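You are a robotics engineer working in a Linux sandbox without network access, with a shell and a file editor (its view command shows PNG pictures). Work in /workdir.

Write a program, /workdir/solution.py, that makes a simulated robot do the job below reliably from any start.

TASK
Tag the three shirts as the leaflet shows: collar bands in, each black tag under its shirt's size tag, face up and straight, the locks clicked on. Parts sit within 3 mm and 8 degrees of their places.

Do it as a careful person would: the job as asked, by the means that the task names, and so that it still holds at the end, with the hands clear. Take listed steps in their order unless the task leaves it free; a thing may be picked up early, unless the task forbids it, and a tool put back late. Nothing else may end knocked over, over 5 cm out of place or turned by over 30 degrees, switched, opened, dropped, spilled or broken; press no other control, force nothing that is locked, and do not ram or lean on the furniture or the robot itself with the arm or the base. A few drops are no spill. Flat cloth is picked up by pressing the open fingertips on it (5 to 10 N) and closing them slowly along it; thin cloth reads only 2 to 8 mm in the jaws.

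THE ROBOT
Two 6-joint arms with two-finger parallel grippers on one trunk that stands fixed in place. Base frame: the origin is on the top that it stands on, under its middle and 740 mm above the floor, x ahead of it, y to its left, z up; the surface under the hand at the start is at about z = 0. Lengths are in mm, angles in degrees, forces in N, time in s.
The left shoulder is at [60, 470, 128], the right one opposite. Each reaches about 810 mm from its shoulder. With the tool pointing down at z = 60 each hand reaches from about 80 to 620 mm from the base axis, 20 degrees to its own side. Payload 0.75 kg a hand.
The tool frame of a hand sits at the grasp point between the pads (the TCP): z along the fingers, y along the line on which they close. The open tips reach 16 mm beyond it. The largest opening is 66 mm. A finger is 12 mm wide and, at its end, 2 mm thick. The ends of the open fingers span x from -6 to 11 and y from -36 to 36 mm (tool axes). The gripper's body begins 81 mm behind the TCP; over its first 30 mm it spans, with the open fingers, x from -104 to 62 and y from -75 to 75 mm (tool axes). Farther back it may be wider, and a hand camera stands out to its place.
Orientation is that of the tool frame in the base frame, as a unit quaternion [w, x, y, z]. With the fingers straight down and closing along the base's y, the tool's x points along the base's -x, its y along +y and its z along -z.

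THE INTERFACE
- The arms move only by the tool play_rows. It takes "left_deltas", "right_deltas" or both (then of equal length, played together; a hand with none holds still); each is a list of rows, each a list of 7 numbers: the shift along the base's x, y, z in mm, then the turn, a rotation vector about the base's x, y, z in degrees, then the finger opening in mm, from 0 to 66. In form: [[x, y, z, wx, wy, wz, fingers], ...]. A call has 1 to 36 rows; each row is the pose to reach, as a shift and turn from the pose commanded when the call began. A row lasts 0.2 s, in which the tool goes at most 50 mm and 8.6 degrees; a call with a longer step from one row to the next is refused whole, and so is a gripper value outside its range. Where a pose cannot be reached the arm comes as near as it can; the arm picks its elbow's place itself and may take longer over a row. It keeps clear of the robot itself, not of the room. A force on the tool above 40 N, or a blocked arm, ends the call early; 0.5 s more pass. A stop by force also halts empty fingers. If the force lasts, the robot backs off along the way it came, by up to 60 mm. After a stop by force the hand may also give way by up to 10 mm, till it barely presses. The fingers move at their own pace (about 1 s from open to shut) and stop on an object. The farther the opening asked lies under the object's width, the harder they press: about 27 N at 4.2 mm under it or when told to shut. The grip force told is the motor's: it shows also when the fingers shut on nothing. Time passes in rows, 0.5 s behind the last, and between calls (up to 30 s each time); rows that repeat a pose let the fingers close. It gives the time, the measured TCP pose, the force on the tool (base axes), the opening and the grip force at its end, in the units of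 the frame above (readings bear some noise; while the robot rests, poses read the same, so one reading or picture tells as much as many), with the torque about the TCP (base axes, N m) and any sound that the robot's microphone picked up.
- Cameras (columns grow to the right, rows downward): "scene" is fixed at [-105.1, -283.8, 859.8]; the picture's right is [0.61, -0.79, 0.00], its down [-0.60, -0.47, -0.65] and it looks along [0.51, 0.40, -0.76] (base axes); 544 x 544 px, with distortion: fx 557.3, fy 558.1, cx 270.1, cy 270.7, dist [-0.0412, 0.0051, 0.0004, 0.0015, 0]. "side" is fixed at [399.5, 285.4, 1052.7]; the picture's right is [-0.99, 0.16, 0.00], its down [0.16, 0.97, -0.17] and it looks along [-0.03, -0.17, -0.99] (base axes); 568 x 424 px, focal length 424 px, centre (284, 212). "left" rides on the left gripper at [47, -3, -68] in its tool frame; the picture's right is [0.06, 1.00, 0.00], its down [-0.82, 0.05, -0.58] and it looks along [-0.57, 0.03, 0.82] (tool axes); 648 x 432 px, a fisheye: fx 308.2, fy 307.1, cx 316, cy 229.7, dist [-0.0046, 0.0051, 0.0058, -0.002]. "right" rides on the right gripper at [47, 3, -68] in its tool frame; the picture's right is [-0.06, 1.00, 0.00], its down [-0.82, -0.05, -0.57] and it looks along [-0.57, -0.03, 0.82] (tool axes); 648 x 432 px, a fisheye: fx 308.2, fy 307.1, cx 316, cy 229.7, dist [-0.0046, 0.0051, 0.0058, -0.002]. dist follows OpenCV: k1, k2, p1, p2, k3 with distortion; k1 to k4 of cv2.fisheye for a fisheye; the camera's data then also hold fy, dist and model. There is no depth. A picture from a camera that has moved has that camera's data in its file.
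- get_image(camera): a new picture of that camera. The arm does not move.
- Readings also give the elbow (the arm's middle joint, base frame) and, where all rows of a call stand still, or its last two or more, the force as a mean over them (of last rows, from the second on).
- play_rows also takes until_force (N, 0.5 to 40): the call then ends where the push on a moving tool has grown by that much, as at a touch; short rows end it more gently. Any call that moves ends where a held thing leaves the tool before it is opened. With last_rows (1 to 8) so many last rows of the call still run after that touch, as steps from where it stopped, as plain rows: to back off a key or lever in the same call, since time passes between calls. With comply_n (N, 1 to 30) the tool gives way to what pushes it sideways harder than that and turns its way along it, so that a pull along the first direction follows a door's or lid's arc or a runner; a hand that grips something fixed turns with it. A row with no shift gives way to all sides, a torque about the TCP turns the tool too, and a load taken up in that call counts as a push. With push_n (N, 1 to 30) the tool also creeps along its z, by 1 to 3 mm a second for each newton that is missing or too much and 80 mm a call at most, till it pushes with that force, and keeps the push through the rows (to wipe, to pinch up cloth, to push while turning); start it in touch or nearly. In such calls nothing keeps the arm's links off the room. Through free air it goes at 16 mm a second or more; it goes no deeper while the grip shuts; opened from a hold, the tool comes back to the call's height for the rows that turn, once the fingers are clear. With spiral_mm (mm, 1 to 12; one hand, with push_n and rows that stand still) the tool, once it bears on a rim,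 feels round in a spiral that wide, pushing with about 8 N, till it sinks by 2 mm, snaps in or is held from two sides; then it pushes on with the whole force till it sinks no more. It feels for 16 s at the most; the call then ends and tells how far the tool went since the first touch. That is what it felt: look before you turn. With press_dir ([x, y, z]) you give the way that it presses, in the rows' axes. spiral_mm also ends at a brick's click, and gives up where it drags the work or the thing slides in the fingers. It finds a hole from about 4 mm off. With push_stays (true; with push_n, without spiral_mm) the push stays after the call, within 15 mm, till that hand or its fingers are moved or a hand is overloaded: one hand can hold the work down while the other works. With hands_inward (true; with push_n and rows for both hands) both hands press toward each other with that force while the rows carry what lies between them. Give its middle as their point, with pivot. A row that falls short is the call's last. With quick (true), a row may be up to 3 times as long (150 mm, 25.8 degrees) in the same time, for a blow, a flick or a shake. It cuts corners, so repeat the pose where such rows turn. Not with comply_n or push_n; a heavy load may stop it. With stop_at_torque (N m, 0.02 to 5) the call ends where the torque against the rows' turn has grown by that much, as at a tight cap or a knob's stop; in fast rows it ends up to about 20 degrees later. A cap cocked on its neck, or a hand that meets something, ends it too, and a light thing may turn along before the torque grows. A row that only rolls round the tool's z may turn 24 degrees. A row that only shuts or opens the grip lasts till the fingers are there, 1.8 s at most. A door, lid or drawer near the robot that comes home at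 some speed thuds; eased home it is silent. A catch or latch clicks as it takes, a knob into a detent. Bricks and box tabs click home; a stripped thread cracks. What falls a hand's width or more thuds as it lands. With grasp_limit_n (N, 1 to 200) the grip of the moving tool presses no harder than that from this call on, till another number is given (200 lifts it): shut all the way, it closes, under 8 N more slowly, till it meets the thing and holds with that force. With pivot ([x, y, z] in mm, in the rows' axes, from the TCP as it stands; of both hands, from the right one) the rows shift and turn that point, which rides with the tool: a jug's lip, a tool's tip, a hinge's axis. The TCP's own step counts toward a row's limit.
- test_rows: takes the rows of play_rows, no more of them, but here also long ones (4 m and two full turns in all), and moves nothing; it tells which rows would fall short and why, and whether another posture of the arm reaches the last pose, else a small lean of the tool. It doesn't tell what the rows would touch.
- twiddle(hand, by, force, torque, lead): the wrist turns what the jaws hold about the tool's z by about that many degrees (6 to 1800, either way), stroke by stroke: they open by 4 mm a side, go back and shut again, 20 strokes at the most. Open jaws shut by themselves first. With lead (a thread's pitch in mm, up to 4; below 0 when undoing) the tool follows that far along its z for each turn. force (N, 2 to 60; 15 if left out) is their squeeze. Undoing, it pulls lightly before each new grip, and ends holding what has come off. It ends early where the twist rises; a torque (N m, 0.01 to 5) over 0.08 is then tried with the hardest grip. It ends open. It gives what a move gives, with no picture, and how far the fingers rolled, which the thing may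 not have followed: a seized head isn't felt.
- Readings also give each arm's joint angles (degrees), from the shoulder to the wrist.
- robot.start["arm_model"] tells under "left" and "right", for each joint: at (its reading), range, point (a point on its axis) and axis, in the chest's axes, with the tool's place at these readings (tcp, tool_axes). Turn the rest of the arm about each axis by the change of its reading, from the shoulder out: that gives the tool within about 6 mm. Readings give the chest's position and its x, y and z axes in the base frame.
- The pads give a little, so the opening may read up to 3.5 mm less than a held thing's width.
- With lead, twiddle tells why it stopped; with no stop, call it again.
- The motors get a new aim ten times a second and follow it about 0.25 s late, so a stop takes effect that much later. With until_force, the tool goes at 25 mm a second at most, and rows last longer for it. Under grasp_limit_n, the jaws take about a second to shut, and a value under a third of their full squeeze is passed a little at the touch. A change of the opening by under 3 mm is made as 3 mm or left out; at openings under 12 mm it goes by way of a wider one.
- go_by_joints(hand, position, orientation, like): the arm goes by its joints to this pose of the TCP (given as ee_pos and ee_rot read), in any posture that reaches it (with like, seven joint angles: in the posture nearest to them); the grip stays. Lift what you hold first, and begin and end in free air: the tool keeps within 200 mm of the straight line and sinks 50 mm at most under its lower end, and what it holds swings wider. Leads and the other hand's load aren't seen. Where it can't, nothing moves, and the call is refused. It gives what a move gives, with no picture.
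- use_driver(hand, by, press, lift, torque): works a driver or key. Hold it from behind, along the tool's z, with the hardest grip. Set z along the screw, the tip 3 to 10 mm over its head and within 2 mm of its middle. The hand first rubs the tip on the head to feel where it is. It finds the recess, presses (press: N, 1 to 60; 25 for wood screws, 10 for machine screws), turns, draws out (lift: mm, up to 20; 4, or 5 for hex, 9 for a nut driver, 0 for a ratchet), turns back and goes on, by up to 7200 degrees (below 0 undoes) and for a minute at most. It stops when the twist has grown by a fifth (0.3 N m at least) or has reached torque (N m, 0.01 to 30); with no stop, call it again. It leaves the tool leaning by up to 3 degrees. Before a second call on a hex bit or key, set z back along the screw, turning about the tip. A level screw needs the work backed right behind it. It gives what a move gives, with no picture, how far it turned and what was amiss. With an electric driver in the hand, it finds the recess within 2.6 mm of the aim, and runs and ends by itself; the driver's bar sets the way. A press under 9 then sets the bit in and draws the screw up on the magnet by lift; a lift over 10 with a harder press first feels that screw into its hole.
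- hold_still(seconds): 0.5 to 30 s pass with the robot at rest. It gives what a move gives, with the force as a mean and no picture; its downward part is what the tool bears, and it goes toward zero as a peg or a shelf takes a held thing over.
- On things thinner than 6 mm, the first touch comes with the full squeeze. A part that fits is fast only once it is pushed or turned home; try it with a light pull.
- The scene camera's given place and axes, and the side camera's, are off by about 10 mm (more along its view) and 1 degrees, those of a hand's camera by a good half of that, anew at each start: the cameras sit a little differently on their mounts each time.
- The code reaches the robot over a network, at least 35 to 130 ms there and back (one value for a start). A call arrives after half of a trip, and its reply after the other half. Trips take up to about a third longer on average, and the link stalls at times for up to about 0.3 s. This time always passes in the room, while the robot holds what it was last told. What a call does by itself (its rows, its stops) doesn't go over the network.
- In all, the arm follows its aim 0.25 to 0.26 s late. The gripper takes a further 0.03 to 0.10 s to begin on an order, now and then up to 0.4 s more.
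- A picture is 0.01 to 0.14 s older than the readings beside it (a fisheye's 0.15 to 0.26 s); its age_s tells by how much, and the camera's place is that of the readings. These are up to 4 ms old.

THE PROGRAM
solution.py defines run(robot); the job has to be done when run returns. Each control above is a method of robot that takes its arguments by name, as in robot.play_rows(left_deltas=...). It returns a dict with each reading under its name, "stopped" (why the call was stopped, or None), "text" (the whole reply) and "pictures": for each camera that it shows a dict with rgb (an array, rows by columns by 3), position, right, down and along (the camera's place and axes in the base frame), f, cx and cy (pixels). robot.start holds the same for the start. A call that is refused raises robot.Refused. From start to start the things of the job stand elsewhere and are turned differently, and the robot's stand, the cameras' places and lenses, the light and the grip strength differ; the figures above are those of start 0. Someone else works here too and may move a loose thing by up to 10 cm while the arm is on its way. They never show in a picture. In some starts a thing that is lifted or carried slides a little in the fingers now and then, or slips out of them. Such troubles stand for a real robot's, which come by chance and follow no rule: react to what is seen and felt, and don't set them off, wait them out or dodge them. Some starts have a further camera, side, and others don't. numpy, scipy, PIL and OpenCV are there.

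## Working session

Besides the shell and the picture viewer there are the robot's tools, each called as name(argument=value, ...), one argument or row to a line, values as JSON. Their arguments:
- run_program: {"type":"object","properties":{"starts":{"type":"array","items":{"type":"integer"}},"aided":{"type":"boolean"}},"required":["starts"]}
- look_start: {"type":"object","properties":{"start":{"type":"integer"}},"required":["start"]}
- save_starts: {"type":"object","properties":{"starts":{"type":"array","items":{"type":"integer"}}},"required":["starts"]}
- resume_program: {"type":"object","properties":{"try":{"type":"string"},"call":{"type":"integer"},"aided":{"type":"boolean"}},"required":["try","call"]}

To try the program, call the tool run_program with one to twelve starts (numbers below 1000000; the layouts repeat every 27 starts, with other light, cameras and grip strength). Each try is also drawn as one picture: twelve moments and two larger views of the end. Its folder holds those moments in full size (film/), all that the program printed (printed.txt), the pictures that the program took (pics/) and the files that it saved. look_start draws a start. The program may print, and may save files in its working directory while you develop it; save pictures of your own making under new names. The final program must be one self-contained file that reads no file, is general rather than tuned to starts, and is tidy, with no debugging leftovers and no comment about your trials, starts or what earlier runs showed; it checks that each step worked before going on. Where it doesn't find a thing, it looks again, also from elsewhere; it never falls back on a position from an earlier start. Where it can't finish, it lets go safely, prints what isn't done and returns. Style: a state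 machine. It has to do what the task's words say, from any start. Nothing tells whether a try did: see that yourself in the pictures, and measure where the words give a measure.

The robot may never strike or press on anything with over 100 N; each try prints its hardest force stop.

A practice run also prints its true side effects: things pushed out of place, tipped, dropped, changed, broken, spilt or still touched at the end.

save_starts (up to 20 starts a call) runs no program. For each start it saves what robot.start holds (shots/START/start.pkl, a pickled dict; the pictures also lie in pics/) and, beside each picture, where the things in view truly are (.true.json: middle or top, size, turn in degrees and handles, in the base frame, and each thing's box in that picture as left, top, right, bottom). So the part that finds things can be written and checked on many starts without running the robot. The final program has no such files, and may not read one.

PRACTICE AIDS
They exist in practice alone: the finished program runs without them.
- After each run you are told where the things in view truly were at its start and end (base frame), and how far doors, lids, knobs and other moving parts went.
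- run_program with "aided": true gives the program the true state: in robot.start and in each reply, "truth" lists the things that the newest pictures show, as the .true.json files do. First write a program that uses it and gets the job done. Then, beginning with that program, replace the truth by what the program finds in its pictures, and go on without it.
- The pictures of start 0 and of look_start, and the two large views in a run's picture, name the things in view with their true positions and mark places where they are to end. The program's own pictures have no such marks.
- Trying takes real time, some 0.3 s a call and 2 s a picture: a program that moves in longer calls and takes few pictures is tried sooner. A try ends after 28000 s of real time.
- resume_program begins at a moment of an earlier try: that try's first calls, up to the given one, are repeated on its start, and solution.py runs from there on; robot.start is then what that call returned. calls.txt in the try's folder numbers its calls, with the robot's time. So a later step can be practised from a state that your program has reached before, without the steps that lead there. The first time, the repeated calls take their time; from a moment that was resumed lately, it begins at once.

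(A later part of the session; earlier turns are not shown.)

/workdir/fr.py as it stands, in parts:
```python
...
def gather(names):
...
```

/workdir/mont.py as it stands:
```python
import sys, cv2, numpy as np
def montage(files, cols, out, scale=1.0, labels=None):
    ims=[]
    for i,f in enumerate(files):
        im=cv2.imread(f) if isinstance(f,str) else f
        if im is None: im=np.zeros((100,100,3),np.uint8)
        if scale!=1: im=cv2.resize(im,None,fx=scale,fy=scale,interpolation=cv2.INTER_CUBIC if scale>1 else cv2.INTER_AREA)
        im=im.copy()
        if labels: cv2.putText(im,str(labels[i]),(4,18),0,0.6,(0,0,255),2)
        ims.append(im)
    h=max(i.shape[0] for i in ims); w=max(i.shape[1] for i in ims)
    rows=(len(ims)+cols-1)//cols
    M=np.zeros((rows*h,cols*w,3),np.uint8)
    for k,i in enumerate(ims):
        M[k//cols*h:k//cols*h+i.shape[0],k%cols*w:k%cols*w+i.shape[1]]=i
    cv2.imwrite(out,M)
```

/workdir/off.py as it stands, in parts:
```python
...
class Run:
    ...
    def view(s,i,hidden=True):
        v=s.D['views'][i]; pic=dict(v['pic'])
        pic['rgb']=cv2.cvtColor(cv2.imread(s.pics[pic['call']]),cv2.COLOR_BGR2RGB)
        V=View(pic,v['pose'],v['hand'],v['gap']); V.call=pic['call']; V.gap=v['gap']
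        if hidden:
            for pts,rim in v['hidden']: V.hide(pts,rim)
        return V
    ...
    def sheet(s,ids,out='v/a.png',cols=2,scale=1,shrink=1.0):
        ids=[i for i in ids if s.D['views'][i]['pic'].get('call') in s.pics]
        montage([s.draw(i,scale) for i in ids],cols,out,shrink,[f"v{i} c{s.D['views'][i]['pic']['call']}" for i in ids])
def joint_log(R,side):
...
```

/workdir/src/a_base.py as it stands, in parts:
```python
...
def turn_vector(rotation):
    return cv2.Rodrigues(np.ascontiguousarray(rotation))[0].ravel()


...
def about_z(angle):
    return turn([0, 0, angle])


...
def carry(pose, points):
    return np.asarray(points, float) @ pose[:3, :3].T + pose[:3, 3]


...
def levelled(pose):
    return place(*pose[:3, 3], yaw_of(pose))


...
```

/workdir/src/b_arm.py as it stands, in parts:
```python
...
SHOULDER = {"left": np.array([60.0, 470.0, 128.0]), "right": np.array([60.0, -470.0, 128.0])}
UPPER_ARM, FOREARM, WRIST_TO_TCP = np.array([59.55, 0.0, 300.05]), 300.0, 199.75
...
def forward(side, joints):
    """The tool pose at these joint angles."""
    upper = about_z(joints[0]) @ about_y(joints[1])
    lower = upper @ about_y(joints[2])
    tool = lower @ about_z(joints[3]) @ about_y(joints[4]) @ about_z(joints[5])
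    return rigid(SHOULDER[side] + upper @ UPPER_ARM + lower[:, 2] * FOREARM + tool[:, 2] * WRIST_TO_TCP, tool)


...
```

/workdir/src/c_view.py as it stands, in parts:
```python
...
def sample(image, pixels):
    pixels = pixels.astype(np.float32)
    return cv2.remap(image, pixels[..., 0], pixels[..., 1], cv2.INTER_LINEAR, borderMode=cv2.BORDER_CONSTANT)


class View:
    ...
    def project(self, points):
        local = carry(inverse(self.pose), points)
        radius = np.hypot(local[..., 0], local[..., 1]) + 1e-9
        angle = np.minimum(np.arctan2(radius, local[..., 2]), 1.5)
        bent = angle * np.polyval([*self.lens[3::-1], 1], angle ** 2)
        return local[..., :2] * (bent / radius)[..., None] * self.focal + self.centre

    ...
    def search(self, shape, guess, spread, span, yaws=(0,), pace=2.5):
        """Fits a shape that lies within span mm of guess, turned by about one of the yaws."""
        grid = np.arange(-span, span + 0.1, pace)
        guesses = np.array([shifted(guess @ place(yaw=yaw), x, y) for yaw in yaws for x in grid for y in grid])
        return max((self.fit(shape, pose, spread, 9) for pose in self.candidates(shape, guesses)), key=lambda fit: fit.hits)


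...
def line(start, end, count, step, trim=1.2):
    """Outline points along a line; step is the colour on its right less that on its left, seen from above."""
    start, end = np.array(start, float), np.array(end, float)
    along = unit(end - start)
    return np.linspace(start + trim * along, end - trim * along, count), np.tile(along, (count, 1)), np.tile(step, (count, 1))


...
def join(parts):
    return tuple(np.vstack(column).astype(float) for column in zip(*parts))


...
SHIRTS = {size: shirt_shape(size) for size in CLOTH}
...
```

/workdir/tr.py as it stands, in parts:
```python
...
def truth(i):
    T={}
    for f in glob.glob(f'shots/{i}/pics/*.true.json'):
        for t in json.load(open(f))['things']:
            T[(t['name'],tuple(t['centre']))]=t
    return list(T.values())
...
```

```bash
cd /workdir && cat devlog.py elib.py off.py fr.py tr.py mk.sh e6.py; ls runs
```

```text
# ================================================================ development only
import pickle, traceback, time as _time
np.set_printoptions(precision=2, suppress=True, linewidth=170)
DEV = dict(calls=[], views=[], fits=[], notes=[])
def show(p): return np.r_[p[:3,3],yaw_of(p),np.degrees(p[0,2]),np.degrees(p[1,2])]
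def _strip(r):
    r = dict(r)
    if r.get('pictures'):
        r['pictures'] = {k: {a: b for a, b in v.items() if a != 'rgb'} for k, v in r['pictures'].items()}
    return r
class Spy:
    def __init__(s, robot): s._r = robot; s.start = robot.start; s.Refused = robot.Refused; DEV['start'] = _strip(robot.start)
    def __getattr__(s, name):
        f = getattr(s._r, name)
        def g(**kw):
            r = f(**kw); DEV['calls'].append((name, kw, _strip(r)))
            if name == 'get_image':
                for p in r['pictures'].values(): p['call'] = len(DEV['calls'])
                DEV['truth'] = r.get('truth')
            return r
        return g
_vi = View.__init__
def _vinit(s, picture, pose, hand=None, gap=OPEN):
    _vi(s, picture, pose, hand, gap); s.id = len(DEV['views'])
    DEV['views'].append(dict(pic={a: b for a, b in picture.items() if a != 'rgb'}, pose=pose, hand=hand, gap=gap, hidden=[]))
View.__init__ = _vinit
_vh = View.hide
def _vhide(s, points, rim=5):
    _vh(s, points, rim)
    if hasattr(s, 'id'): DEV['views'][s.id]['hidden'].append((np.array(points), rim))
View.hide = _vhide
def _name(shape):
    for k, v in globals().items():
        if v is shape: return k
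        if isinstance(v, dict) and k.isupper() and k != 'DEV':
            for a, b in v.items():
                if b is shape: return f'{k}[{a!r}]'
_depth = [0]
def _wrapfit(fn):
    def g(s, shape, guess, *a, **k):
        _depth[0] += 1
        try: f = fn(s, shape, guess, *a, **k)
        finally: _depth[0] -= 1
        if not _depth[0] and f is not None and hasattr(s, 'id'):
            DEV['fits'].append(dict(view=s.id, shape=_name(shape), guess=guess, args=a, kw=k, fn=fn.__name__, pose=f.pose, hit=f.hit, in_sight=f.in_sight, hits=f.hits, share=f.share, doubt=f.doubt, tilt_doubt=f.tilt_doubt))
        return f
    return g
View.fit = _wrapfit(View.fit); View.search = _wrapfit(View.search)
def things(robot, name):
    return sorted([t for t in robot.start['truth'] if name in t['name']], key=lambda t: -t['centre'][1])
def now(name): return [(t['name'], t['centre'], t['yaw'], t['tilt']) for t in DEV.get('truth') or [] if name in t['name']]
_run = run
def run(robot):
    try: _run(Spy(robot))
    except Exception: print(traceback.format_exc()[-1500:])
    finally: pickle.dump(DEV, open('log.pkl', 'wb'))


def boot(robot,side):
    sg=1 if side=='left' else -1
    L=Hand(robot,side); pics=[]
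    for p in (place(330,sg*330,220,0,10),place(300,sg*300,150,-20,30),place(300,sg*250,150,20,20)):
        L.move(p); pics.append(robot.get_image(camera=side)['pictures'][side])
    f=calibrate(L,pics); L.mount=inverse(f.pose)@L.mount
    return L
def shirt_guess(robot,size):
    B=things(robot,'shirt board')[0]
    return place(*B['centre'][:2],SHIRT_TOP,B['yaw']+90)@place(38,{6:212,4:0,8:-212}[size],0)
def tag_hull(kind): f=8-TAG_LENGTH[kind]; return [(8,27.5,0),(8,-27.5,0),(f,27.5,0),(f,-27.5,0)]
def take_tag(L,t,kind,lean=12,depth=3):
    c=TAG_LENGTH[kind]/2-8
    tag=place(*t['centre'][:2],14.5,t['yaw']+90)@place(c)
    L.grip(66)
    L.move(at_height(L.pose,110)); L.move(tag@place(-c,0,95,0,lean))
    for z in (50,12):
        L.settle(tag@place(-c,0,z,0,lean),1.5,2,35)
        v=L.look(); f=v.search(TAGS[kind],tag,(3,3,3,8,8,8),12 if z>20 else 3,(-4,0,4))
        tag=L.learn_level(f.pose,14.5)
    L.settle(tag@place(-c,0,-depth,0,lean),1,3)
    L.grip(0,4); held=inverse(L.pose)@tag
    L.move(shifted(L.pose,z=50),15)
    v=L.look(); f=v.fit(TAGS[kind],L.pose@held,(3,3,3,3,3,3)); held=inverse(L.pose)@f.pose
    print('held',kind,show(held),f.hits,L.gap)
    return held
def see_both(L,kind,held,size,g,span):
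    v=L.look(); f=v.fit(TAGS[kind],L.pose@held,(3,3,3,3,3,3)); held=inverse(L.pose)@f.pose
    v.hide(carry(f.pose,tag_hull(kind)))
    s=v.search(SHIRTS[size],g,(3,3,3,8,8,8),span)
    return held,L.learn_level(s.pose,SHIRT_TOP)
def band_hull(): return np.vstack([oval((0,0,z),27,34.5,16,LIGHTER)[0] for z in (0,-20)])
def lock_hull(): return np.vstack([oval((0,0,z),7,7,12,LIGHTER)[0] for z in (0,-14)])
import glob,pickle,sys,time
import numpy as np, cv2
from mont import montage
import tr
for f in sorted(glob.glob('/workdir/src/*.py')): exec(compile(open(f).read(),f,'exec'))
np.set_printoptions(precision=2,suppress=True,linewidth=170)
def old_log(path):
    L=pickle.load(open(path,'rb'))
    return L[0]['r'],[e for e in L if e['kind']=='pic']
def old_tool(e): return rigid(e['p'],nearest_rotation(e['R']))
def bgr(view): return cv2.cvtColor(np.clip(view.image,0,255).astype(np.uint8),cv2.COLOR_RGB2BGR)
def overlay(view,items,scale=2,crop=None,gamma=1.0):
    im=bgr(view)
    if gamma!=1: im=(255*(im/255.)**gamma).astype(np.uint8)
    im=cv2.resize(im,None,fx=scale,fy=scale,interpolation=cv2.INTER_CUBIC)
    for shape,fit in items:
        pose=getattr(fit,'pose',fit)
        pts=shape.outline(inverse(pose)@view.pose,2.5)[0] if hasattr(shape,'outline') else np.asarray(shape,float)
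        px=view.project(carry(pose,pts))
        for k,p in enumerate(px):
            c=(0,0,255)
            if hasattr(fit,'hit') and len(fit.hit)==len(px): c=(0,255,0) if fit.hit[k] else ((0,0,255) if fit.in_sight[k] else (255,128,0))
            q=(p+0.5)*scale-0.5
            cv2.circle(im,(int(q[0]*16),int(q[1]*16)),16,c,-1,cv2.LINE_AA,4)
    if crop is not None:
        c=(view.project(np.asarray(crop[0],float))+0.5)*scale
        im=cv2.getRectSubPix(im,crop[1],(float(c[0]),float(c[1])))
    return cv2.rotate(im,cv2.ROTATE_180)
def show(p): return np.r_[p[:3,3],yaw_of(p),np.degrees(p[0,2]),np.degrees(p[1,2])]
import os,json
class Run:
    def __init__(s,name):
        if not os.path.isdir(name): name=sorted(glob.glob(f'/workdir/runs/{name}'))[-1]
        s.dir=name; s.D=pickle.load(open(name+'/log.pkl','rb')); s.pics={}
        fs=sorted([f for f in glob.glob(name+'/pics/*.png') if not os.path.basename(f).startswith('000_')],key=lambda f:int(os.path.basename(f).split('_')[0]))
        calls=[i+1 for i,c in enumerate(s.D['calls']) if c[0]=='get_image']
        s.pics=dict(zip(calls[::-1],fs[::-1])) if len(fs)>=len(calls) else dict(zip(calls,fs))
        s.fits=s.D['fits']
    def view(s,i,hidden=True):
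        v=s.D['views'][i]; pic=dict(v['pic'])
        pic['rgb']=cv2.cvtColor(cv2.imread(s.pics[pic['call']]),cv2.COLOR_BGR2RGB)
        V=View(pic,v['pose'],v['hand'],v['gap']); V.call=pic['call']; V.gap=v['gap']
        if hidden:
            for pts,rim in v['hidden']: V.hide(pts,rim)
        return V
    def draw(s,i,scale=1,crop=None,gamma=1.0):
        class F: pass
        items=[]
        for f in s.fits:
            if f['view']==i and f['shape']:
                o=F(); o.__dict__.update(f); items.append((eval(f['shape']),o))
        return overlay(s.view(i),items,scale,crop,gamma)
    def sheet(s,ids,out='v/a.png',cols=2,scale=1,shrink=1.0):
        ids=[i for i in ids if s.D['views'][i]['pic'].get('call') in s.pics]
        montage([s.draw(i,scale) for i in ids],cols,out,shrink,[f"v{i} c{s.D['views'][i]['pic']['call']}" for i in ids])
def joint_log(R,side):
    S=R.D['start']; tool=rigid(S[side+'_ee_pos'],from_quaternion(S[side+'_ee_rot'])); aim=tool.copy(); out=[]
    for i,(n,kw,r) in enumerate(R.D['calls']):
        if n=='play_rows' and side+'_deltas' in kw:
            rows=np.array(kw[side+'_deltas']); 
            aims=[rigid(aim[:3,3]+d[:3],turn(np.radians(d[3:6]))@aim[:3,:3]) for d in rows]
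            tool=rigid(r[side+'_ee_pos'],from_quaternion(r[side+'_ee_rot']))
            aim=tool.copy() if r['stopped'] else aims[-1]
            out.append(dict(call=i+1,cmd=np.degrees([joints_for(side,a) for a in aims]),q=np.degrees(joints_for(side,tool)),tool=tool,r=r,kw=kw))
        elif n=='go_by_joints' and kw['hand']==side: aim=rigid(kw['position'],from_quaternion(kw['orientation']))
        elif n=='get_image' and kw['camera']==side:
            out.append(dict(call=i+1,cam=camera_pose(r['pictures'][side]),tool=tool,r=r))
    return out
from off import *
import collections
def gather(names):
    D=[]
    for nm in names:
      for d in sorted(glob.glob('/workdir/runs/'+nm)):
        R=Run(d)
        for side in ('left','right'):
            J=[e for e in joint_log(R,side) if 'cam' not in e]
            for a,b in zip(J,J[1:]):
                if b['r']['stopped'] or a['r']['stopped']: break
                if len(b['cmd'])<4 or np.abs(b['cmd'][-1]-b['cmd'][-3]).max()>1e-6: continue
                if b['r'][side+'_contact_force'][2]>12: continue
                w=b['tool'][:3,3]-WRIST_TO_TCP*b['tool'][:3,2]-SHOULDER[side]
                cm=np.vstack([a['cmd'][-1:],b['cmd']]); steps=np.diff(cm,axis=0)
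                for j in range(6):
                    s=steps[:,j][np.abs(steps[:,j])>1e-3]
                    if len(s) and (np.all(s>0) or np.all(s<0)) and (b['q'][j]-a['q'][j])*s[0]>0 and abs(b['q'][j]-a['q'][j])>0.2:
                        D.append((d[-10:]+side[0],j,np.sign(s[0]),math.hypot(w[0],w[1]),b['cmd'][-1][j]-b['q'][j],abs(s[-1])))
    return D
if __name__=='__main__':
    D=gather(sys.argv[1:])
    for j in range(6):
        for sg in (1,-1):
            out=[]
            for lo in range(150,600,90):
                v=np.array([d[4] for d in D if d[1]==j and d[2]==sg and lo<=d[3]<lo+90])
                out.append('%5.2f±%.2f(%3d)'%(np.median(v),1.48*np.median(np.abs(v-np.median(v))),len(v)) if len(v) else ' '*15)
            print(j,'%+d'%sg,*out)
import json,glob,pickle
def truth(i):
    T={}
    for f in glob.glob(f'shots/{i}/pics/*.true.json'):
        for t in json.load(open(f))['things']:
            T[(t['name'],tuple(t['centre']))]=t
    return list(T.values())
def start(i): return pickle.load(open(f'shots/{i}/start.pkl','rb'))
#!/bin/bash
# mk.sh [script]  -> development build
cd /workdir; cat src/*.py $1 devlog.py > solution.py; python3 -m py_compile solution.py


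def run(robot):
    rng=np.random.default_rng(3)
    for side,sg in (('left',1),('right',-1)):
        L=Hand(robot,side); L.anchor(20)
        for x,y,yaw,lean in ((250,450,0,-15),(350,400,0,0),(460,400,0,15),(280,250,0,12),(330,250,0,0),(480,250,0,25),(300,130,0,10),(480,100,0,22),(300,30,0,12),(330,-20,0,20),(200,-40,0,0)):
            goal=place(x,sg*y,90,yaw,lean); L.move(goal); q=L.solve(goal)
            for k in range(2):
                d=rng.choice([-1,1],6)*np.radians(0.6)
                L.follow([q-d,q+d],3); L.follow([q-d],3)
        L.move(place(300,sg*330,200))
003_start6
004_start6
005_start6
006_start1
007_start0
007_start7
008_start0
009_start2
010_start2
011_start2
012_start2
013_start2
014_start2
015_start2
016_start3
016_start4
016_start5
```

```bash
cd /workdir && python3 fr.py '016*'; cat > t.py <<'E'
from off import *
import matplotlib
E
python3 t.py; cat runs/016_start3/printed.txt | tail; tail -3 runs/016_start3/calls.txt
```

```text
0 +1                  0.22±0.22( 22)  0.17±0.11( 42)  0.19±0.10( 16)  0.15±0.11( 19)
0 -1                 -0.20±0.16( 36) -0.14±0.16( 46) -0.14±0.08( 27) -0.14±0.08( 27)
1 +1                  0.09±0.18( 24) -0.13±0.15( 50) -0.19±0.12( 18) -0.24±0.23( 23)
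1 -1                 -1.59±0.19( 41) -2.10±0.22( 34) -2.67±0.21( 26) -2.83±0.39( 20)
2 +1                  0.11±0.11( 34) -0.00±0.25( 31) -0.21±0.23( 15) -0.28±0.30( 14)
2 -1                 -0.74±0.24( 29) -0.68±0.23( 49) -0.65±0.27( 24) -0.68±0.34( 30)
3 +1                  0.10±0.15( 32)  0.15±0.17( 43)  0.13±0.16( 20)  0.13±0.23( 29)
3 -1                 -0.18±0.12( 21) -0.09±0.18( 43) -0.10±0.16( 26) -0.15±0.17( 16)
4 +1                  0.15±0.17( 21)  0.18±0.19( 48)  0.17±0.26( 24)  0.17±0.21( 32)
4 -1                 -0.26±0.13( 28) -0.18±0.21( 42) -0.21±0.14( 14) -0.17±0.34( 16)
5 +1                  0.08±0.24( 34)  0.10±0.22( 35)  0.25±0.19( 24)  0.14±0.13( 23)
5 -1                 -0.09±0.29( 29) -0.19±0.28( 49) -0.11±0.26( 19) -0.15±0.18( 23)
144 438.5 s play_rows
145 441.9 s play_rows
146 445.5 s play_rowsTraceback (most recent call last):
  File "/workdir/t.py", line 2, in <module>
    import matplotlib
ModuleNotFoundError: No module named 'matplotlib'
```

View /workdir/start0/pics/000_side.png

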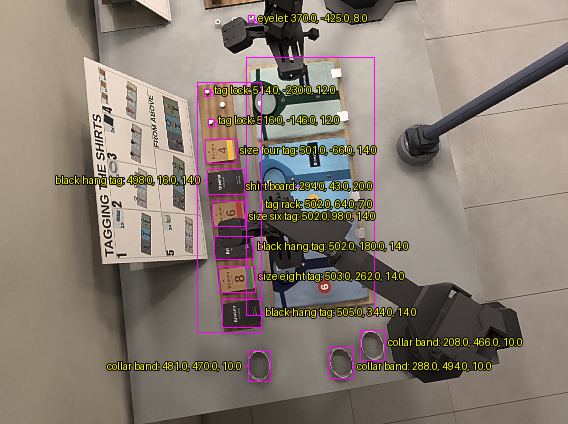

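View /workdir/start0/pics/000_scene.png

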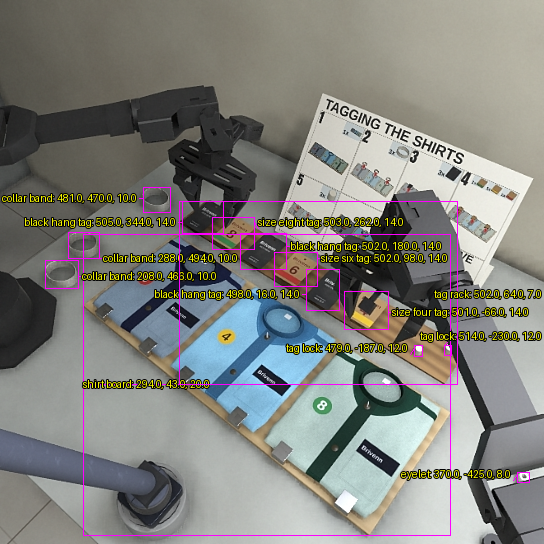

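```bash
cd /workdir && cat > t.py <<'E'
from fr import *
D=gather(['016*'])
for j in (0,1,2,3,4,5):
    rows=[d for d in D if d[1]==j]
    for key in sorted(set(d[0] for d in rows))+[None]:
        r=[d for d in rows if key in (None,d[0])]
        A=np.array([[1,(d[3]-400)/200,d[2],d[2]*(d[3]-400)/200] for d in r]); y=np.array([d[4] for d in r])
        c=np.linalg.lstsq(A,y,rcond=None)[0]
        if j in (1,2) or key is None: print(j,key,len(r),c,np.std(y-A@c).round(3))
E
python3 t.py
```

```text
0 None 235 [ 0.01 -0.02  0.16 -0.01] 0.159
1 016_start3l 42 [-1.13 -0.75  1.02  0.39] 0.188
1 016_start3r 40 [-1.16 -0.69  0.99  0.3 ] 0.198
1 016_start4l 37 [-1.11 -0.48  1.04  0.37] 0.163
1 016_start4r 38 [-1.18 -0.71  1.09  0.39] 0.172
1 016_start5l 40 [-1.19 -0.62  1.02  0.38] 0.157
1 016_start5r 39 [-1.17 -0.62  1.14  0.49] 0.138
1 None 236 [-1.16 -0.65  1.05  0.38] 0.186
2 016_start3l 38 [-0.34 -0.08  0.32 -0.04] 0.246
2 016_start3r 37 [-0.37 -0.1   0.45 -0.3 ] 0.292
2 016_start4l 36 [-0.42 -0.28  0.4  -0.  ] 0.224
2 016_start4r 41 [-0.37 -0.04  0.3  -0.07] 0.216
2 016_start5l 36 [-0.26  0.04  0.3  -0.12] 0.264
2 016_start5r 38 [-0.39 -0.12  0.31 -0.13] 0.254
2 None 226 [-0.36 -0.09  0.35 -0.11] 0.268
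3 None 230 [0.01 0.01 0.13 0.01] 0.186
4 None 225 [-0.03  0.01  0.19 -0.01] 0.223
5 None 236 [0.   0.02 0.14 0.06] 0.252
```

```bash
cd /workdir && cat e4.py e5.py e7.py | head -190
```

```text
def run(robot):
    L=Hand(robot,'left')
    B=things(robot,'shirt board')[0]; board=place(*B['centre'][:2],SHIRT_TOP,B['yaw']+90)
    pics=[]
    for p in (place(330,430,200,0,10),place(330,400,150,-20,30),place(350,350,150,20,20)):
        L.move(p); pics.append(robot.get_image(camera='left')['pictures']['left'])
    f=calibrate(L,pics); L.mount=inverse(f.pose)@L.mount; print('cal',show(f.pose),f.hits)
    g=board@place(38,212,0)
    t=things(robot,'black hang')[0]; tag=place(*t['centre'][:2],14.5,t['yaw']+90)@place(37)
    for z in (60,25):
        goal=tag@place(-40,0,z,0,12); ok=L.settle(goal,1,3,35); print(ok,show(inverse(goal)@L.pose))
        v=L.look(); f=v.search(TAGS['black'],tag,(3,3,3,8,8,8),12,(-4,0,4)); print('tag',show(f.pose),f.hits,f.share,f.doubt,f.tilt_doubt)
        tag=L.learn_level(f.pose,14.5)
    goal=tag@place(-40,0,6,0,12); ok=L.settle(goal,0.6,4); print(ok,show(inverse(goal)@L.pose))
    v=L.look(); f=v.fit(TAGS['black'],tag,(1,1,2,3,3,3)); print('tag',show(f.pose),f.hits,f.share,f.doubt,f.tilt_doubt)
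    tag=L.learn_level(f.pose,14.5)
    goal=tag@place(-40,0,-5,0,12); ok=L.settle(goal,0.6,4); print(ok,show(inverse(goal)@L.pose))
    L.look()
    L.grip(0,4); print('gap',L.gap,L.reply['left_grip_force'],L.reply['text'][-200:])
    v=L.look(); f=v.fit(TAGS['black'],tag,(3,3,3,3,3,3)); print('held',show(inverse(L.pose)@f.pose),f.hits,f.share,f.doubt,f.tilt_doubt)
    held=inverse(L.pose)@f.pose
    L.move(shifted(L.pose,z=50),15); print('gap',L.gap)
    v=L.look(); f=v.fit(TAGS['black'],L.pose@held,(3,3,3,3,3,3)); print('held',show(inverse(L.pose)@f.pose),f.hits,f.share,f.doubt,f.tilt_doubt)
    held=inverse(L.pose)@f.pose
    for x,z in((-40,40),(-25,24),(0,21)):
        goal=g@place(x,0,z)@inverse(held); ok=L.settle(goal,0.6,4,25); print(ok,show(inverse(goal)@L.pose))
        v=L.look(); f=v.fit(TAGS['black'],L.pose@held,(3,3,3,3,3,3)); held=inverse(L.pose)@f.pose; print('held',show(held),f.hits,f.share,f.doubt,f.tilt_doubt)
        v.hide(carry(f.pose,[(8,27.5,0),(8,-27.5,0),(-82,27.5,0),(-82,-27.5,0)]))
        s=v.search(SHIRTS[6],g,(3,3,3,8,8,8),12 if z>30 else 3); print('shirt',show(s.pose),s.hits,s.share,s.doubt,s.tilt_doubt)
        rel=inverse(s.pose)@f.pose; print('rel',show(rel))
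        g=L.learn_level(s.pose,SHIRT_TOP)
    for z in (19,16,13,10,7):
        goal=g@place(0,0,z)@inverse(held); ok=L.settle(goal,0.4,4); print(ok,show(inverse(goal)@L.pose))
        v=L.look(); f=v.fit(TAGS['black'],L.pose@held,(3,3,3,3,3,3)); print('held',show(inverse(L.pose)@f.pose),f.hits,f.share,now('black')[:1])
    L.grip(66); L.look(); L.move(shifted(L.pose,z=50),15); L.look(); print(now('black'))


def run(robot):
    rng=np.random.default_rng(1)
    B=things(robot,'shirt board')[0]; board=place(*B['centre'][:2],SHIRT_TOP,B['yaw']+90)
    for side,sg,sizes in (('left',1,(6,4)),('right',-1,(8,4))):
        L=Hand(robot,side)
        pics=[]
        for p in (place(330,sg*330,220,0,10),place(300,sg*300,150,-20,30),place(300,sg*250,150,20,20)):
            L.move(p); pics.append(robot.get_image(camera=side)['pictures'][side])
        f=calibrate(L,pics); L.mount=inverse(f.pose)@L.mount; print('cal',show(f.pose),f.hits)
        for size in sizes:
            g=board@place(38,{6:212,4:0,8:-212}[size],0)
            L.move(g@place(-40,0,70,0,15)); v=L.look(); s=v.search(SHIRTS[size],g,(3,3,3,8,8,8),15,(-4,0,4)); g=L.learn_level(s.pose,SHIRT_TOP)
            for k in range(6):
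                goal=g@place(-40+rng.normal()*[10,2][k%2],rng.normal()*[10,2][k%2],32+rng.uniform(-6,6),0,15)
                errs=[]
                for _ in range(4):
                    L.move(goal,12); e=(inverse(levelled(goal))@L.pose)[:3,3]; errs.append(e)
                    if math.hypot(e[0],e[1],e[2]/2)<0.3: break
                v=L.look(); s=v.fit(SHIRTS[size],g,(1,1,1,3,3,3))
                print(side[0],size,' '.join('%.1f/%.1f'%(math.hypot(*e[:2]),e[2]) for e in errs),(inverse(g)@s.pose)[:3,3])
                if k==0:
                    robot.hold_still(seconds=1); v=L.look(); s=v.fit(SHIRTS[size],g,(1,1,1,3,3,3)); print('   later',(inverse(g)@s.pose)[:3,3])
            L.move(shifted(L.pose,z=60))
        L.move(place(300,sg*330,200,0,10))


def run(robot):
    L=boot(robot,'left'); g=shirt_guess(robot,4)
    L.move(g@place(-90,0,90,0,10)); s=L.look().search(SHIRTS[4],g,(3,3,3,8,8,8),15,(-4,0,4)); g=L.learn_level(s.pose,SHIRT_TOP)
    L.move(g@place(-170,0,70,0,0)); L.look()
    L.move(g@place(-110,30,50,-70,20)); L.look()
    tags=[(things(robot,'black hang')[0],'black'),(things(robot,'size eight')[0],8),(things(robot,'black hang')[1],'black')]
    g6=shirt_guess(robot,6)
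    for (t,kind),spot in zip(tags,(g@place(-25,0,0),g6@place(-35,58,0),place(430,380,0))):
        held=take_tag(L,t,kind,5,3)
        L.move(at_height(spot,80)@inverse(held))
        L.settle(shifted(spot,z=12)@inverse(held),1.5,2,15)
        L.move(shifted(spot,z=4.5)@inverse(held),3)
        L.grip(66); L.move(shifted(L.pose,z=12),5)
        f=L.look().search(TAGS[kind],shifted(spot,z=1.5),(3,3,3,8,8,8),4); print('lies',show(f.pose),f.hits,[n for n in now('tag') if math.dist(n[1][:2],spot[:2,3])<60])
        tag=levelled(f.pose); c=TAG_LENGTH[kind]/2-8
        L.settle(tag@place(-c,0,3,0,0),1,3)
        for z in (0,-2,-4,-6,-8):
            L.move(tag@place(-c,0,z,0,0),3); print(z,(inverse(tag)@L.pose)[:3,3],L.force,end=' | ')
            if (inverse(tag)@L.pose)[2,3]>z+3: break
        L.grip(0,5); print('gap',L.gap); L.look()
        try: L.move(shifted(L.pose,z=25),5)
        except Setback as e: print(e)
        print('gap',L.gap); L.look(); print([n for n in now('tag') if math.dist(n[1][:2],spot[:2,3])<60])
        L.move(shifted(L.pose,z=-20),5); L.grip(66); L.move(shifted(L.pose,z=50))
```

```bash
cd /workdir && python3 - <<'E'
import tr
for t in tr.truth(0): print({k:v for k,v in t.items() if k!='box'})
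E
```

```text
{'name': 'shirt board', 'centre': [294.0, 43.0, 20.0], 'size': [650.0, 250.0, 39.0], 'yaw': -92.0, 'tilt': 0, 'foot_top_z': [0.0, 39.0]}
{'name': 'collar band', 'centre': [208.0, 466.0, 10.0], 'size': [67.0, 52.0, 20.0], 'yaw': -82.0, 'tilt': 0, 'foot_top_z': [0.0, 20.0]}
{'name': 'black hang tag', 'centre': [505.0, 344.0, 14.0], 'size': [55.0, 90.0, 1.0], 'yaw': -91.0, 'tilt': 0, 'foot_top_z': [14.0, 15.0]}
{'name': 'size six tag', 'centre': [502.0, 98.0, 14.0], 'size': [55.0, 78.0, 1.0], 'yaw': -91.0, 'tilt': 0, 'foot_top_z': [14.0, 15.0]}
{'name': 'collar band', 'centre': [288.0, 494.0, 10.0], 'size': [67.0, 52.0, 20.0], 'yaw': -81.0, 'tilt': 0, 'foot_top_z': [0.0, 20.0]}
{'name': 'black hang tag', 'centre': [502.0, 180.0, 14.0], 'size': [55.0, 90.0, 1.0], 'yaw': -91.0, 'tilt': 0, 'foot_top_z': [14.0, 15.0]}
{'name': 'size four tag', 'centre': [501.0, -66.0, 14.0], 'size': [55.0, 74.0, 1.0], 'yaw': -91.0, 'tilt': 0, 'foot_top_z': [14.0, 15.0]}
{'name': 'collar band', 'centre': [481.0, 470.0, 10.0], 'size': [67.0, 52.0, 20.0], 'yaw': -94.0, 'tilt': 0, 'foot_top_z': [0.0, 20.0]}
{'name': 'black hang tag', 'centre': [498.0, 16.0, 14.0], 'size': [55.0, 90.0, 1.0], 'yaw': -91.0, 'tilt': 0, 'foot_top_z': [14.0, 15.0]}
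{'name': 'size eight tag', 'centre': [503.0, 262.0, 14.0], 'size': [55.0, 82.0, 1.0], 'yaw': -91.0, 'tilt': 0, 'foot_top_z': [14.0, 15.0]}
{'name': 'tag lock', 'centre': [516.0, -146.0, 12.0], 'size': [13.0, 13.0, 14.0], 'yaw': 89.0, 'tilt': 0, 'foot_top_z': [5.0, 19.0]}
{'name': 'tag lock', 'centre': [479.0, -187.0, 12.0], 'size': [13.0, 13.0, 14.0], 'yaw': 89.0, 'tilt': 0, 'foot_top_z': [5.0, 19.0]}
{'name': 'tag lock', 'centre': [514.0, -230.0, 12.0], 'size': [13.0, 13.0, 14.0], 'yaw': 89.0, 'tilt': 0, 'foot_top_z': [5.0, 19.0]}
{'name': 'tag rack', 'centre': [502.0, 64.0, 7.0], 'size': [640.0, 90.0, 14.0], 'yaw': -91.0, 'tilt': 0, 'foot_top_z': [0.0, 14.0]}
{'name': 'thumb nut', 'centre': [310.0, -425.0, 7.0], 'size': [27.0, 27.0, 14.0], 'yaw': 90.0, 'tilt': 0, 'foot_top_z': [0.0, 14.0]}
{'name': 'eyelet', 'centre': [370.0, -425.0, 8.0], 'size': [16.0, 16.0, 15.0], 'yaw': 90.0, 'tilt': 0, 'foot_top_z': [0.0, 15.0]}
```

```bash
cd /workdir && cat > t.py <<'E'
from off import *
R=Run('015*')
print(len(R.D['views']))
R.sheet([1,2,3,4],'v/a.png',2)
E
python3 t.py
```

```text
19
```

View /workdir/v/a.png

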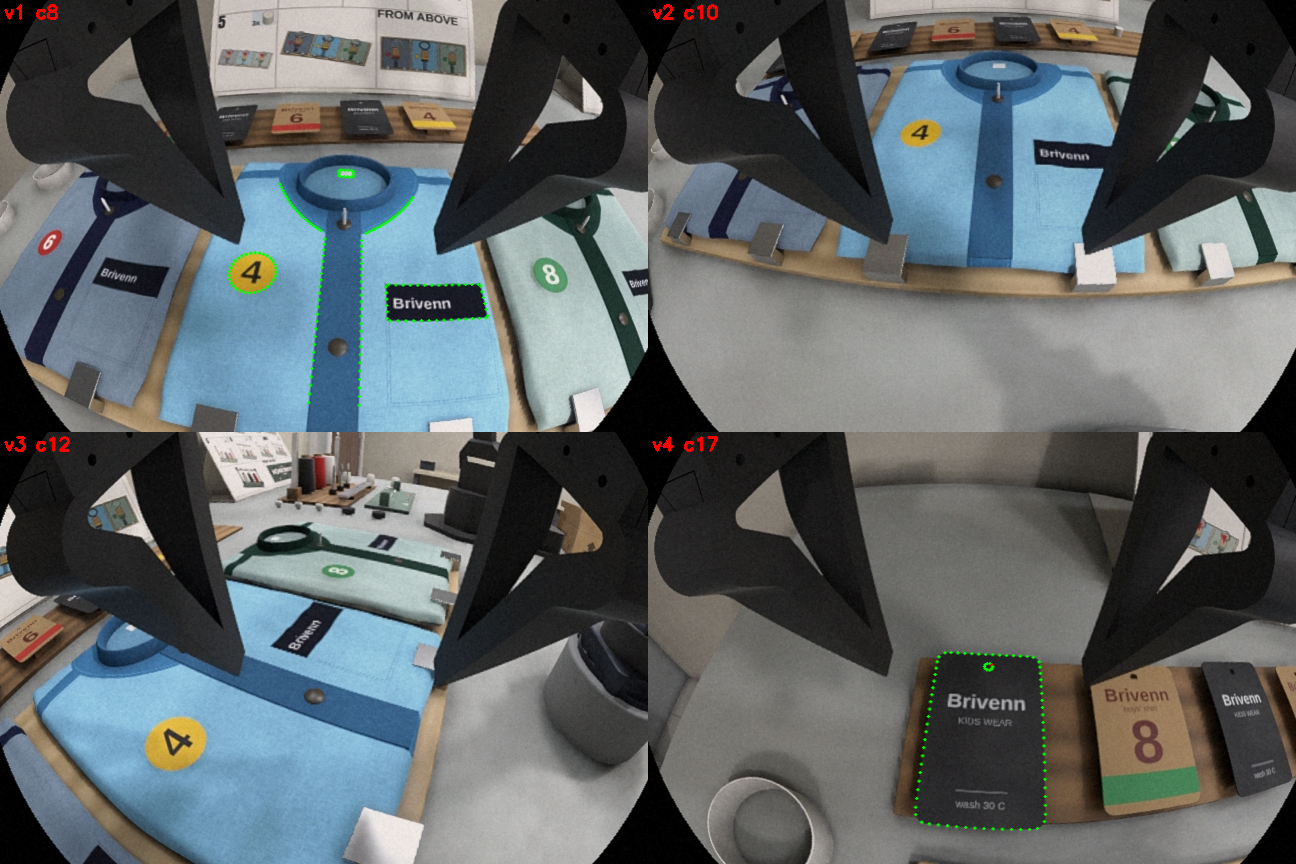

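```bash
cd /workdir && cat > t.py <<'E'
from off import *
R=Run('015*')
f=[f for f in R.fits if f['view']==1][0]
V1=R.view(1); V2=R.view(2)
f2=V2.search(SHIRTS[4],levelled(f['pose']),(3,3,3,8,8,8),8); print(f2.hits)
ims=[]
for V,p in ((V1,f['pose']),(V2,f2.pose)):
    s=2.5
    xs=np.arange(100,-200,-1/s); ys=np.arange(130,-130,-1/s)
    X,Y=np.meshgrid(xs,ys,indexing='ij')
    im=sample(V.image,V.project(carry(p,np.stack([X,Y,0*X],-1))))
    im=cv2.cvtColor(np.clip(im,0,255).astype(np.uint8),cv2.COLOR_RGB2BGR)
    for x in range(100,-200,-20): cv2.line(im,(0,int((100-x)*s)),(12,int((100-x)*s)),(0,0,255)); cv2.putText(im,str(x),(14,int((100-x)*s)+4),0,0.4,(0,0,255))
    for y in range(120,-130,-20): cv2.line(im,(int((130-y)*s),740),(int((130-y)*s),750),(0,0,255)); cv2.putText(im,str(y),(int((130-y)*s)-10,735),0,0.4,(0,0,255))
    ims.append(im)
cv2.imwrite('v/a.png',np.hstack(ims))
E
python3 t.py
```

```text
159
```

View /workdir/v/a.png

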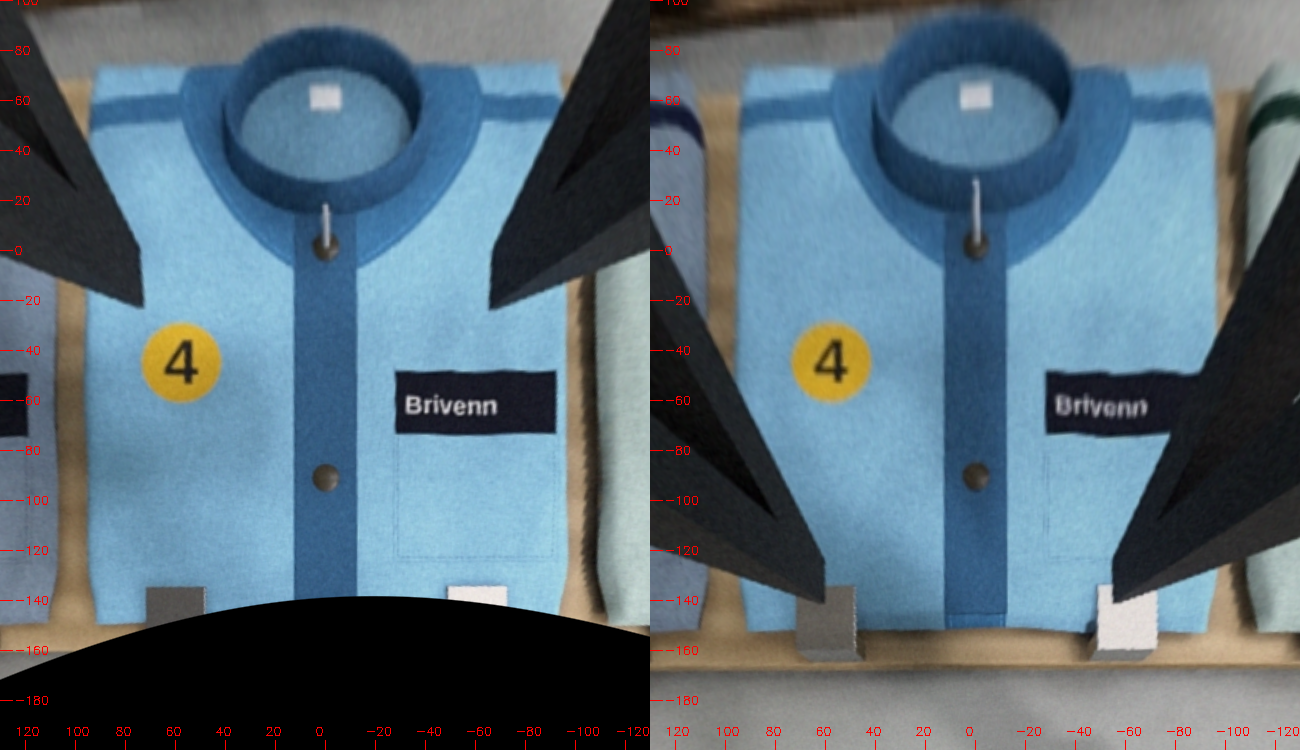

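```bash
cd /workdir && cat > t.py <<'E'
from off import *
R=Run('016_start3')
J=[e for e in joint_log(R,'left') if 'cam' not in e]
prev=None
for e in J[:36]:
    h=np.sign(e['cmd'][-1]-e['cmd'][-5]) if len(e['cmd'])>4 else np.sign(e['cmd'][-1]-prev['cmd'][-1])
    print(e['call'],len(e['cmd']),e['q'].round(1),''.join('+' if x>0 else '-' for x in h),(e['cmd'][-1]-e['q']).round(2)); prev=e
E
python3 t.py
```

```text
2 13 [ -4.8 -13.2 131.7  -1.1  77.6  -4.1] ++++-+ [ 0.38  0.27 -0.65  0.08  0.09  0.24]
3 13 [ -3.7 -14.4 129.9  -2.   77.6  -3.4] +----+ [ 0.07 -1.65 -0.63 -0.15 -0.3   0.09]
4 12 [ -5.  -13.3 131.3  -0.8  78.4  -5. ] -++++- [-0.22  0.15 -0.01  0.29  0.61 -0.08]
5 13 [ -3.9 -13.2 130.4  -1.9  77.   -4.8] ++---- [ 0.13 -0.11 -0.7  -0.11  0.11 -0.13]
6 9 [ -5.1 -15.1 131.5  -0.5  79.   -3.4] --++++ [-0.18 -1.24  0.1   0.1   0.15 -0.01]
7 7 [-13.   -5.4 120.4   0.   65.5 -13. ] -+-+-- [-0.54  0.12 -0.8   0.14 -0.51 -0.54]
8 16 [-13.   -5.6 119.6  -0.5  65.5 -12.8] +---++ [ 0.11 -1.7  -0.69 -0.23  0.1  -0.16]
9 12 [-14.2  -4.8 120.9   0.5  64.  -14.1] -+++-- [-0.2   0.11 -0.04  0.24  0.05 -0.35]
10 17 [-14.3  -5.9 119.7  -0.9  65.6 -13. ] ----++ [ 0.01 -1.64 -0.7   0.09  0.12  0.07]
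11 13 [-12.7  -4.8 120.9   0.5  64.6 -14.1] ++++-- [ 0.01  0.1   0.02  0.36 -0.32 -0.29]
12 7 [-11.8   4.4 109.4   4.2  52.  -14.1] ++-+-+ [ 0.5   0.1  -0.34 -0.13 -1.14  0.43]
13 10 [-11.6   4.1 110.9   4.2  50.  -12.3] --++-+ [-0.15 -1.88 -0.15  0.11 -0.37 -0.05]
14 8 [-10.3   5.1 109.3   2.6  51.3 -13.4] ++--+- [-0.04 -0.02 -0.57  0.24  0.02 -0.58]
15 18 [-10.9   4.8 110.1   3.4  50.3 -13. ] +++--+ [ 0.17 -0.03  0.13 -0.18 -0.27  0.22]
16 4 [-10.8   5.  110.3   3.3  50.2 -12.8] +++--+ [ 0.2  -0.03  0.1  -0.2  -0.31  0.24]
17 14 [-11.9   4.  109.3   4.3  51.7 -14. ] ---++- [-0.12 -1.98 -0.56  0.2  -0.07 -0.33]
18 10 [-50.7  -8.7 124.   11.3  57.  -56.6] --+++- [-0.07 -1.66  0.54 -0.04 -0.26  0.05]
19 18 [-50.2  -8.  125.7  10.3  57.1 -57. ] +++-+- [ 0.24  0.26 -0.19 -0.13  0.09  0.17]
20 15 [-51.1  -9.4 124.5  11.5  55.7 -54.9] ---+-+ [-0.28 -1.42 -0.93  0.23 -0.02 -0.21]
21 16 [-51.4  -7.7 125.3  10.4  56.  -57. ] -++--- [-0.07  0.08 -0.12 -0.11  0.02  0.13]
22 14 [-49.9  -8.9 123.7  11.6  57.5 -55.3] +--+++ [-0.   -1.75 -0.53  0.22  0.06 -0.09]
23 6 [-38.8   3.6 109.8   0.   66.5 -38.6] ++--++ [ 0.26 -0.23 -0.46 -0.13  0.3   0.08]
24 18 [-39.3   3.5 110.8   0.8  66.4 -39.4] -+++-- [ 0.03  0.19 -0.15  0.   -0.25 -0.04]
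25 2 [-39.3   3.5 110.8   0.8  66.4 -39.4] ------ [ 0.03  0.18 -0.16  0.   -0.23 -0.04]
26 13 [-37.9   2.6 109.8  -0.7  67.3 -38.1] +---++ [ 0.02 -1.81 -0.92 -0.09  0.27  0.13]
27 18 [-39.3   4.  109.3  -0.7  66.2 -38. ] -+---+ [ 0.02 -0.06 -0.7  -0.03 -0.16  0.09]
28 11 [-37.9   2.4 110.7   0.3  67.3 -39. ] +-+++- [-0.04 -1.63 -0.17  0.4   0.31 -0.38]
29 8 [-33.8  13.1 100.7  19.   47.2 -44.7] ++-+-- [ 0.48 -0.36 -0.64 -0.06 -0.63  0.49]
30 18 [-32.5  12.4 100.1  17.6  47.6 -42.5] +---++ [ 0.12 -2.27 -0.58  0.15 -0.34 -0.07]
31 1 [-32.5  12.4 100.1  17.6  47.6 -42.5] ------ [ 0.12 -2.27 -0.58  0.15 -0.34 -0.07]
32 15 [-33.5  13.1 101.4  18.8  45.6 -43.7] -+++-- [-0.43 -0.05 -0.07  0.57 -0.05 -0.64]
33 18 [-33.7  12.4 100.3  18.9  46.4 -44.1] +++-++ [ 0.06 -1.33 -0.19  0.18  0.01 -0.15]
34 13 [-32.7  13.4 101.5  17.9  47.1 -43.3] +++-++ [ 0.09 -0.15 -0.14  0.11  0.17  0.28]
35 18 [-34.1  12.4 100.   19.2  46.3 -44.6] ---+-- [-0.19 -2.36 -0.4   0.46 -0.46 -0.19]
36 10 [-59.1  11.6  99.5   9.6  63.8 -62.9] -+--+- [ 0.25 -0.28 -0.56 -0.09  0.44  0.3 ]
37 18 [-59.   10.9  98.9  10.4  63.9 -61.6] ---+-+ [ 0.11 -2.18 -0.56 -0.08 -0.24  0.46]
```

```bash
cd /workdir && cat > t.py <<'E'
from off import *
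R=Run('016_start3')
J=[e for e in joint_log(R,'left') if 'cam' not in e]
print(J[3]['r']['left_ee_rot'],J[3]['r']['left_ee_pos'],J[3]['r']['left_joint angles'], J[3]['r'].keys())
A=np.array([e['r']['left_joint angles'] for e in J]); Q=np.array([e['q'] for e in J])
X=np.c_[A,np.ones(len(A))]
for j in range(6):
    c=np.linalg.lstsq(X,Q[:,j],rcond=None)[0]; print(j,c.round(2),np.std(Q[:,j]-X@c).round(3))
for e in J[:12]: print(e['q'].round(2),e['r']['left_joint angles'])
E
python3 t.py
```

```text
[-0.125, -0.013, 0.992, -0.006] [266.1, 449.4, 103.0] [4.0, -13.2, 0.0, 130.4, 1.9, 77.1, 4.8] dict_keys(['stopped', 'text', 'time_s', 'left_ee_pos', 'left_ee_rot', 'left_contact_force', 'left_mean force', 'left_torque', 'left_finger_gap', 'left_grip_force', 'left_joint angles', 'left_elbow', 'right_ee_pos', 'right_ee_rot', 'right_contact_force', 'right_mean force', 'right_torque', 'right_finger_gap', 'right_grip_force', 'right_joint angles', 'right_elbow', "left joints allow a turn about the tool's z of", 'chest position', 'chest axes', 'truth', 'pictures'])
0 [-0.99  0.   -0.    0.   -0.   -0.   -0.01 -0.07] 0.043
1 [-0.    1.    0.    0.   -0.    0.    0.   -0.47] 0.048
2 [-0.   -0.    0.    1.    0.    0.    0.    0.16] 0.065
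3 [-0.01  0.   -0.    0.   -1.    0.    0.01 -0.42] 0.057
4 [-0.   -0.   -0.   -0.   -0.    1.    0.    0.02] 0.068
5 [ 0.02  0.    0.    0.   -0.   -0.   -1.02  0.04] 0.073
[ -4.76 -13.19 131.69  -1.09  77.58  -4.14] [4.8, -13.2, 0.0, 131.7, 1.1, 77.5, 4.1]
[ -3.7  -14.36 129.85  -1.95  77.63  -3.41] [3.7, -14.4, 0.0, 129.8, 1.9, 77.7, 3.4]
[ -4.99 -13.3  131.34  -0.78  78.4   -4.95] [5.0, -13.3, 0.0, 131.3, 0.8, 78.5, 4.8]
[ -3.93 -13.2  130.42  -1.89  77.05  -4.78] [4.0, -13.2, 0.0, 130.4, 1.9, 77.1, 4.8]
[ -5.14 -15.08 131.54  -0.48  78.95  -3.37] [5.2, -15.1, 0.0, 131.5, 0.5, 79.0, 3.3]
[-12.97  -5.42 120.38   0.01  65.51 -12.98] [12.9, -5.4, 0.0, 120.4, 0.0, 65.6, 12.9]
[-13.02  -5.59 119.63  -0.53  65.5  -12.8 ] [12.9, -5.6, 0.0, 119.6, 0.6, 65.6, 12.7]
[-14.19  -4.81 120.92   0.49  64.   -14.06] [14.2, -4.8, 0.0, 120.9, -0.5, 64.0, 14.1]
[-14.25  -5.88 119.7   -0.89  65.63 -12.98] [14.3, -5.9, 0.0, 119.7, 0.9, 65.6, 13.0]
[-12.7   -4.79 120.86   0.47  64.62 -14.05] [12.7, -4.7, 0.0, 120.7, -0.5, 64.8, 14.0]
[-11.8    4.37 109.44   4.19  52.04 -14.08] [11.8, 4.4, 0.0, 109.5, -4.2, 52.0, 14.0]
[-11.56   4.06 110.86   4.19  49.97 -12.33] [11.6, 4.1, 0.0, 110.8, -4.3, 50.1, 12.4]
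```

```bash
cd /workdir && cat > t.py <<'E'
from off import *
def lead(side,q,h):
    t=forward(side,q); w=t[:3,3]-WRIST_TO_TCP*t[:3,2]-SHOULDER[side]; u=(math.hypot(w[0],w[1])-400)/200
    return np.radians(np.array([0,-1.16-0.65*u,-0.36-0.09*u,0,0,0])+h*np.array([0.16,1.05+0.38*u,0.35-0.11*u,0.13,0.19,0.14]))
E=[];P=[]
for nm in ('016_start3','016_start4','016_start5'):
  R=Run(nm)
  for side in ('left','right'):
    J=[e for e in joint_log(R,side) if 'cam' not in e]
    for a,b in zip(J,J[1:]):
        if len(b['cmd'])<7 or np.abs(b['cmd'][-1]-b['cmd'][-3]).max()>1e-6: continue
        h=np.sign(b['cmd'][-1]-b['cmd'][-5])
        if np.abs(b['q']-a['q']).max()>3: continue
        q=np.radians(b['q']); pred=np.radians(b['cmd'][-1])-lead(side,q,h)
        E.append(np.degrees(q-pred)); T=forward(side,pred)
        B=about_z(q[0])
        P.append(np.r_[B.T@(b['tool'][:3,3]-T[:3,3]),np.degrees(B.T@turn_vector(b['tool'][:3,:3]@T[:3,:3].T))])
E=np.array(E);P=np.array(P)
print(len(E),E.std(0),P.std(0)); print(np.corrcoef(E.T))
print(np.corrcoef(P[1:].T,P[:-1].T)[:6,6:].diagonal())
E
python3 t.py
```

```text
216 [0.11 0.16 0.23 0.18 0.2  0.21] [0.73 0.62 0.89 0.15 0.18 0.14]
[[ 1.   -0.18  0.07 -0.55 -0.04  0.66]
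 [-0.18  1.   -0.69  0.11  0.44 -0.08]
 [ 0.07 -0.69  1.    0.04 -0.69 -0.04]
 [-0.55  0.11  0.04  1.   -0.04 -0.58]
 [-0.04  0.44 -0.69 -0.04  1.    0.04]
 [ 0.66 -0.08 -0.04 -0.58  0.04  1.  ]]
[ 0.05  0.05 -0.07  0.27 -0.04 -0.02]
```

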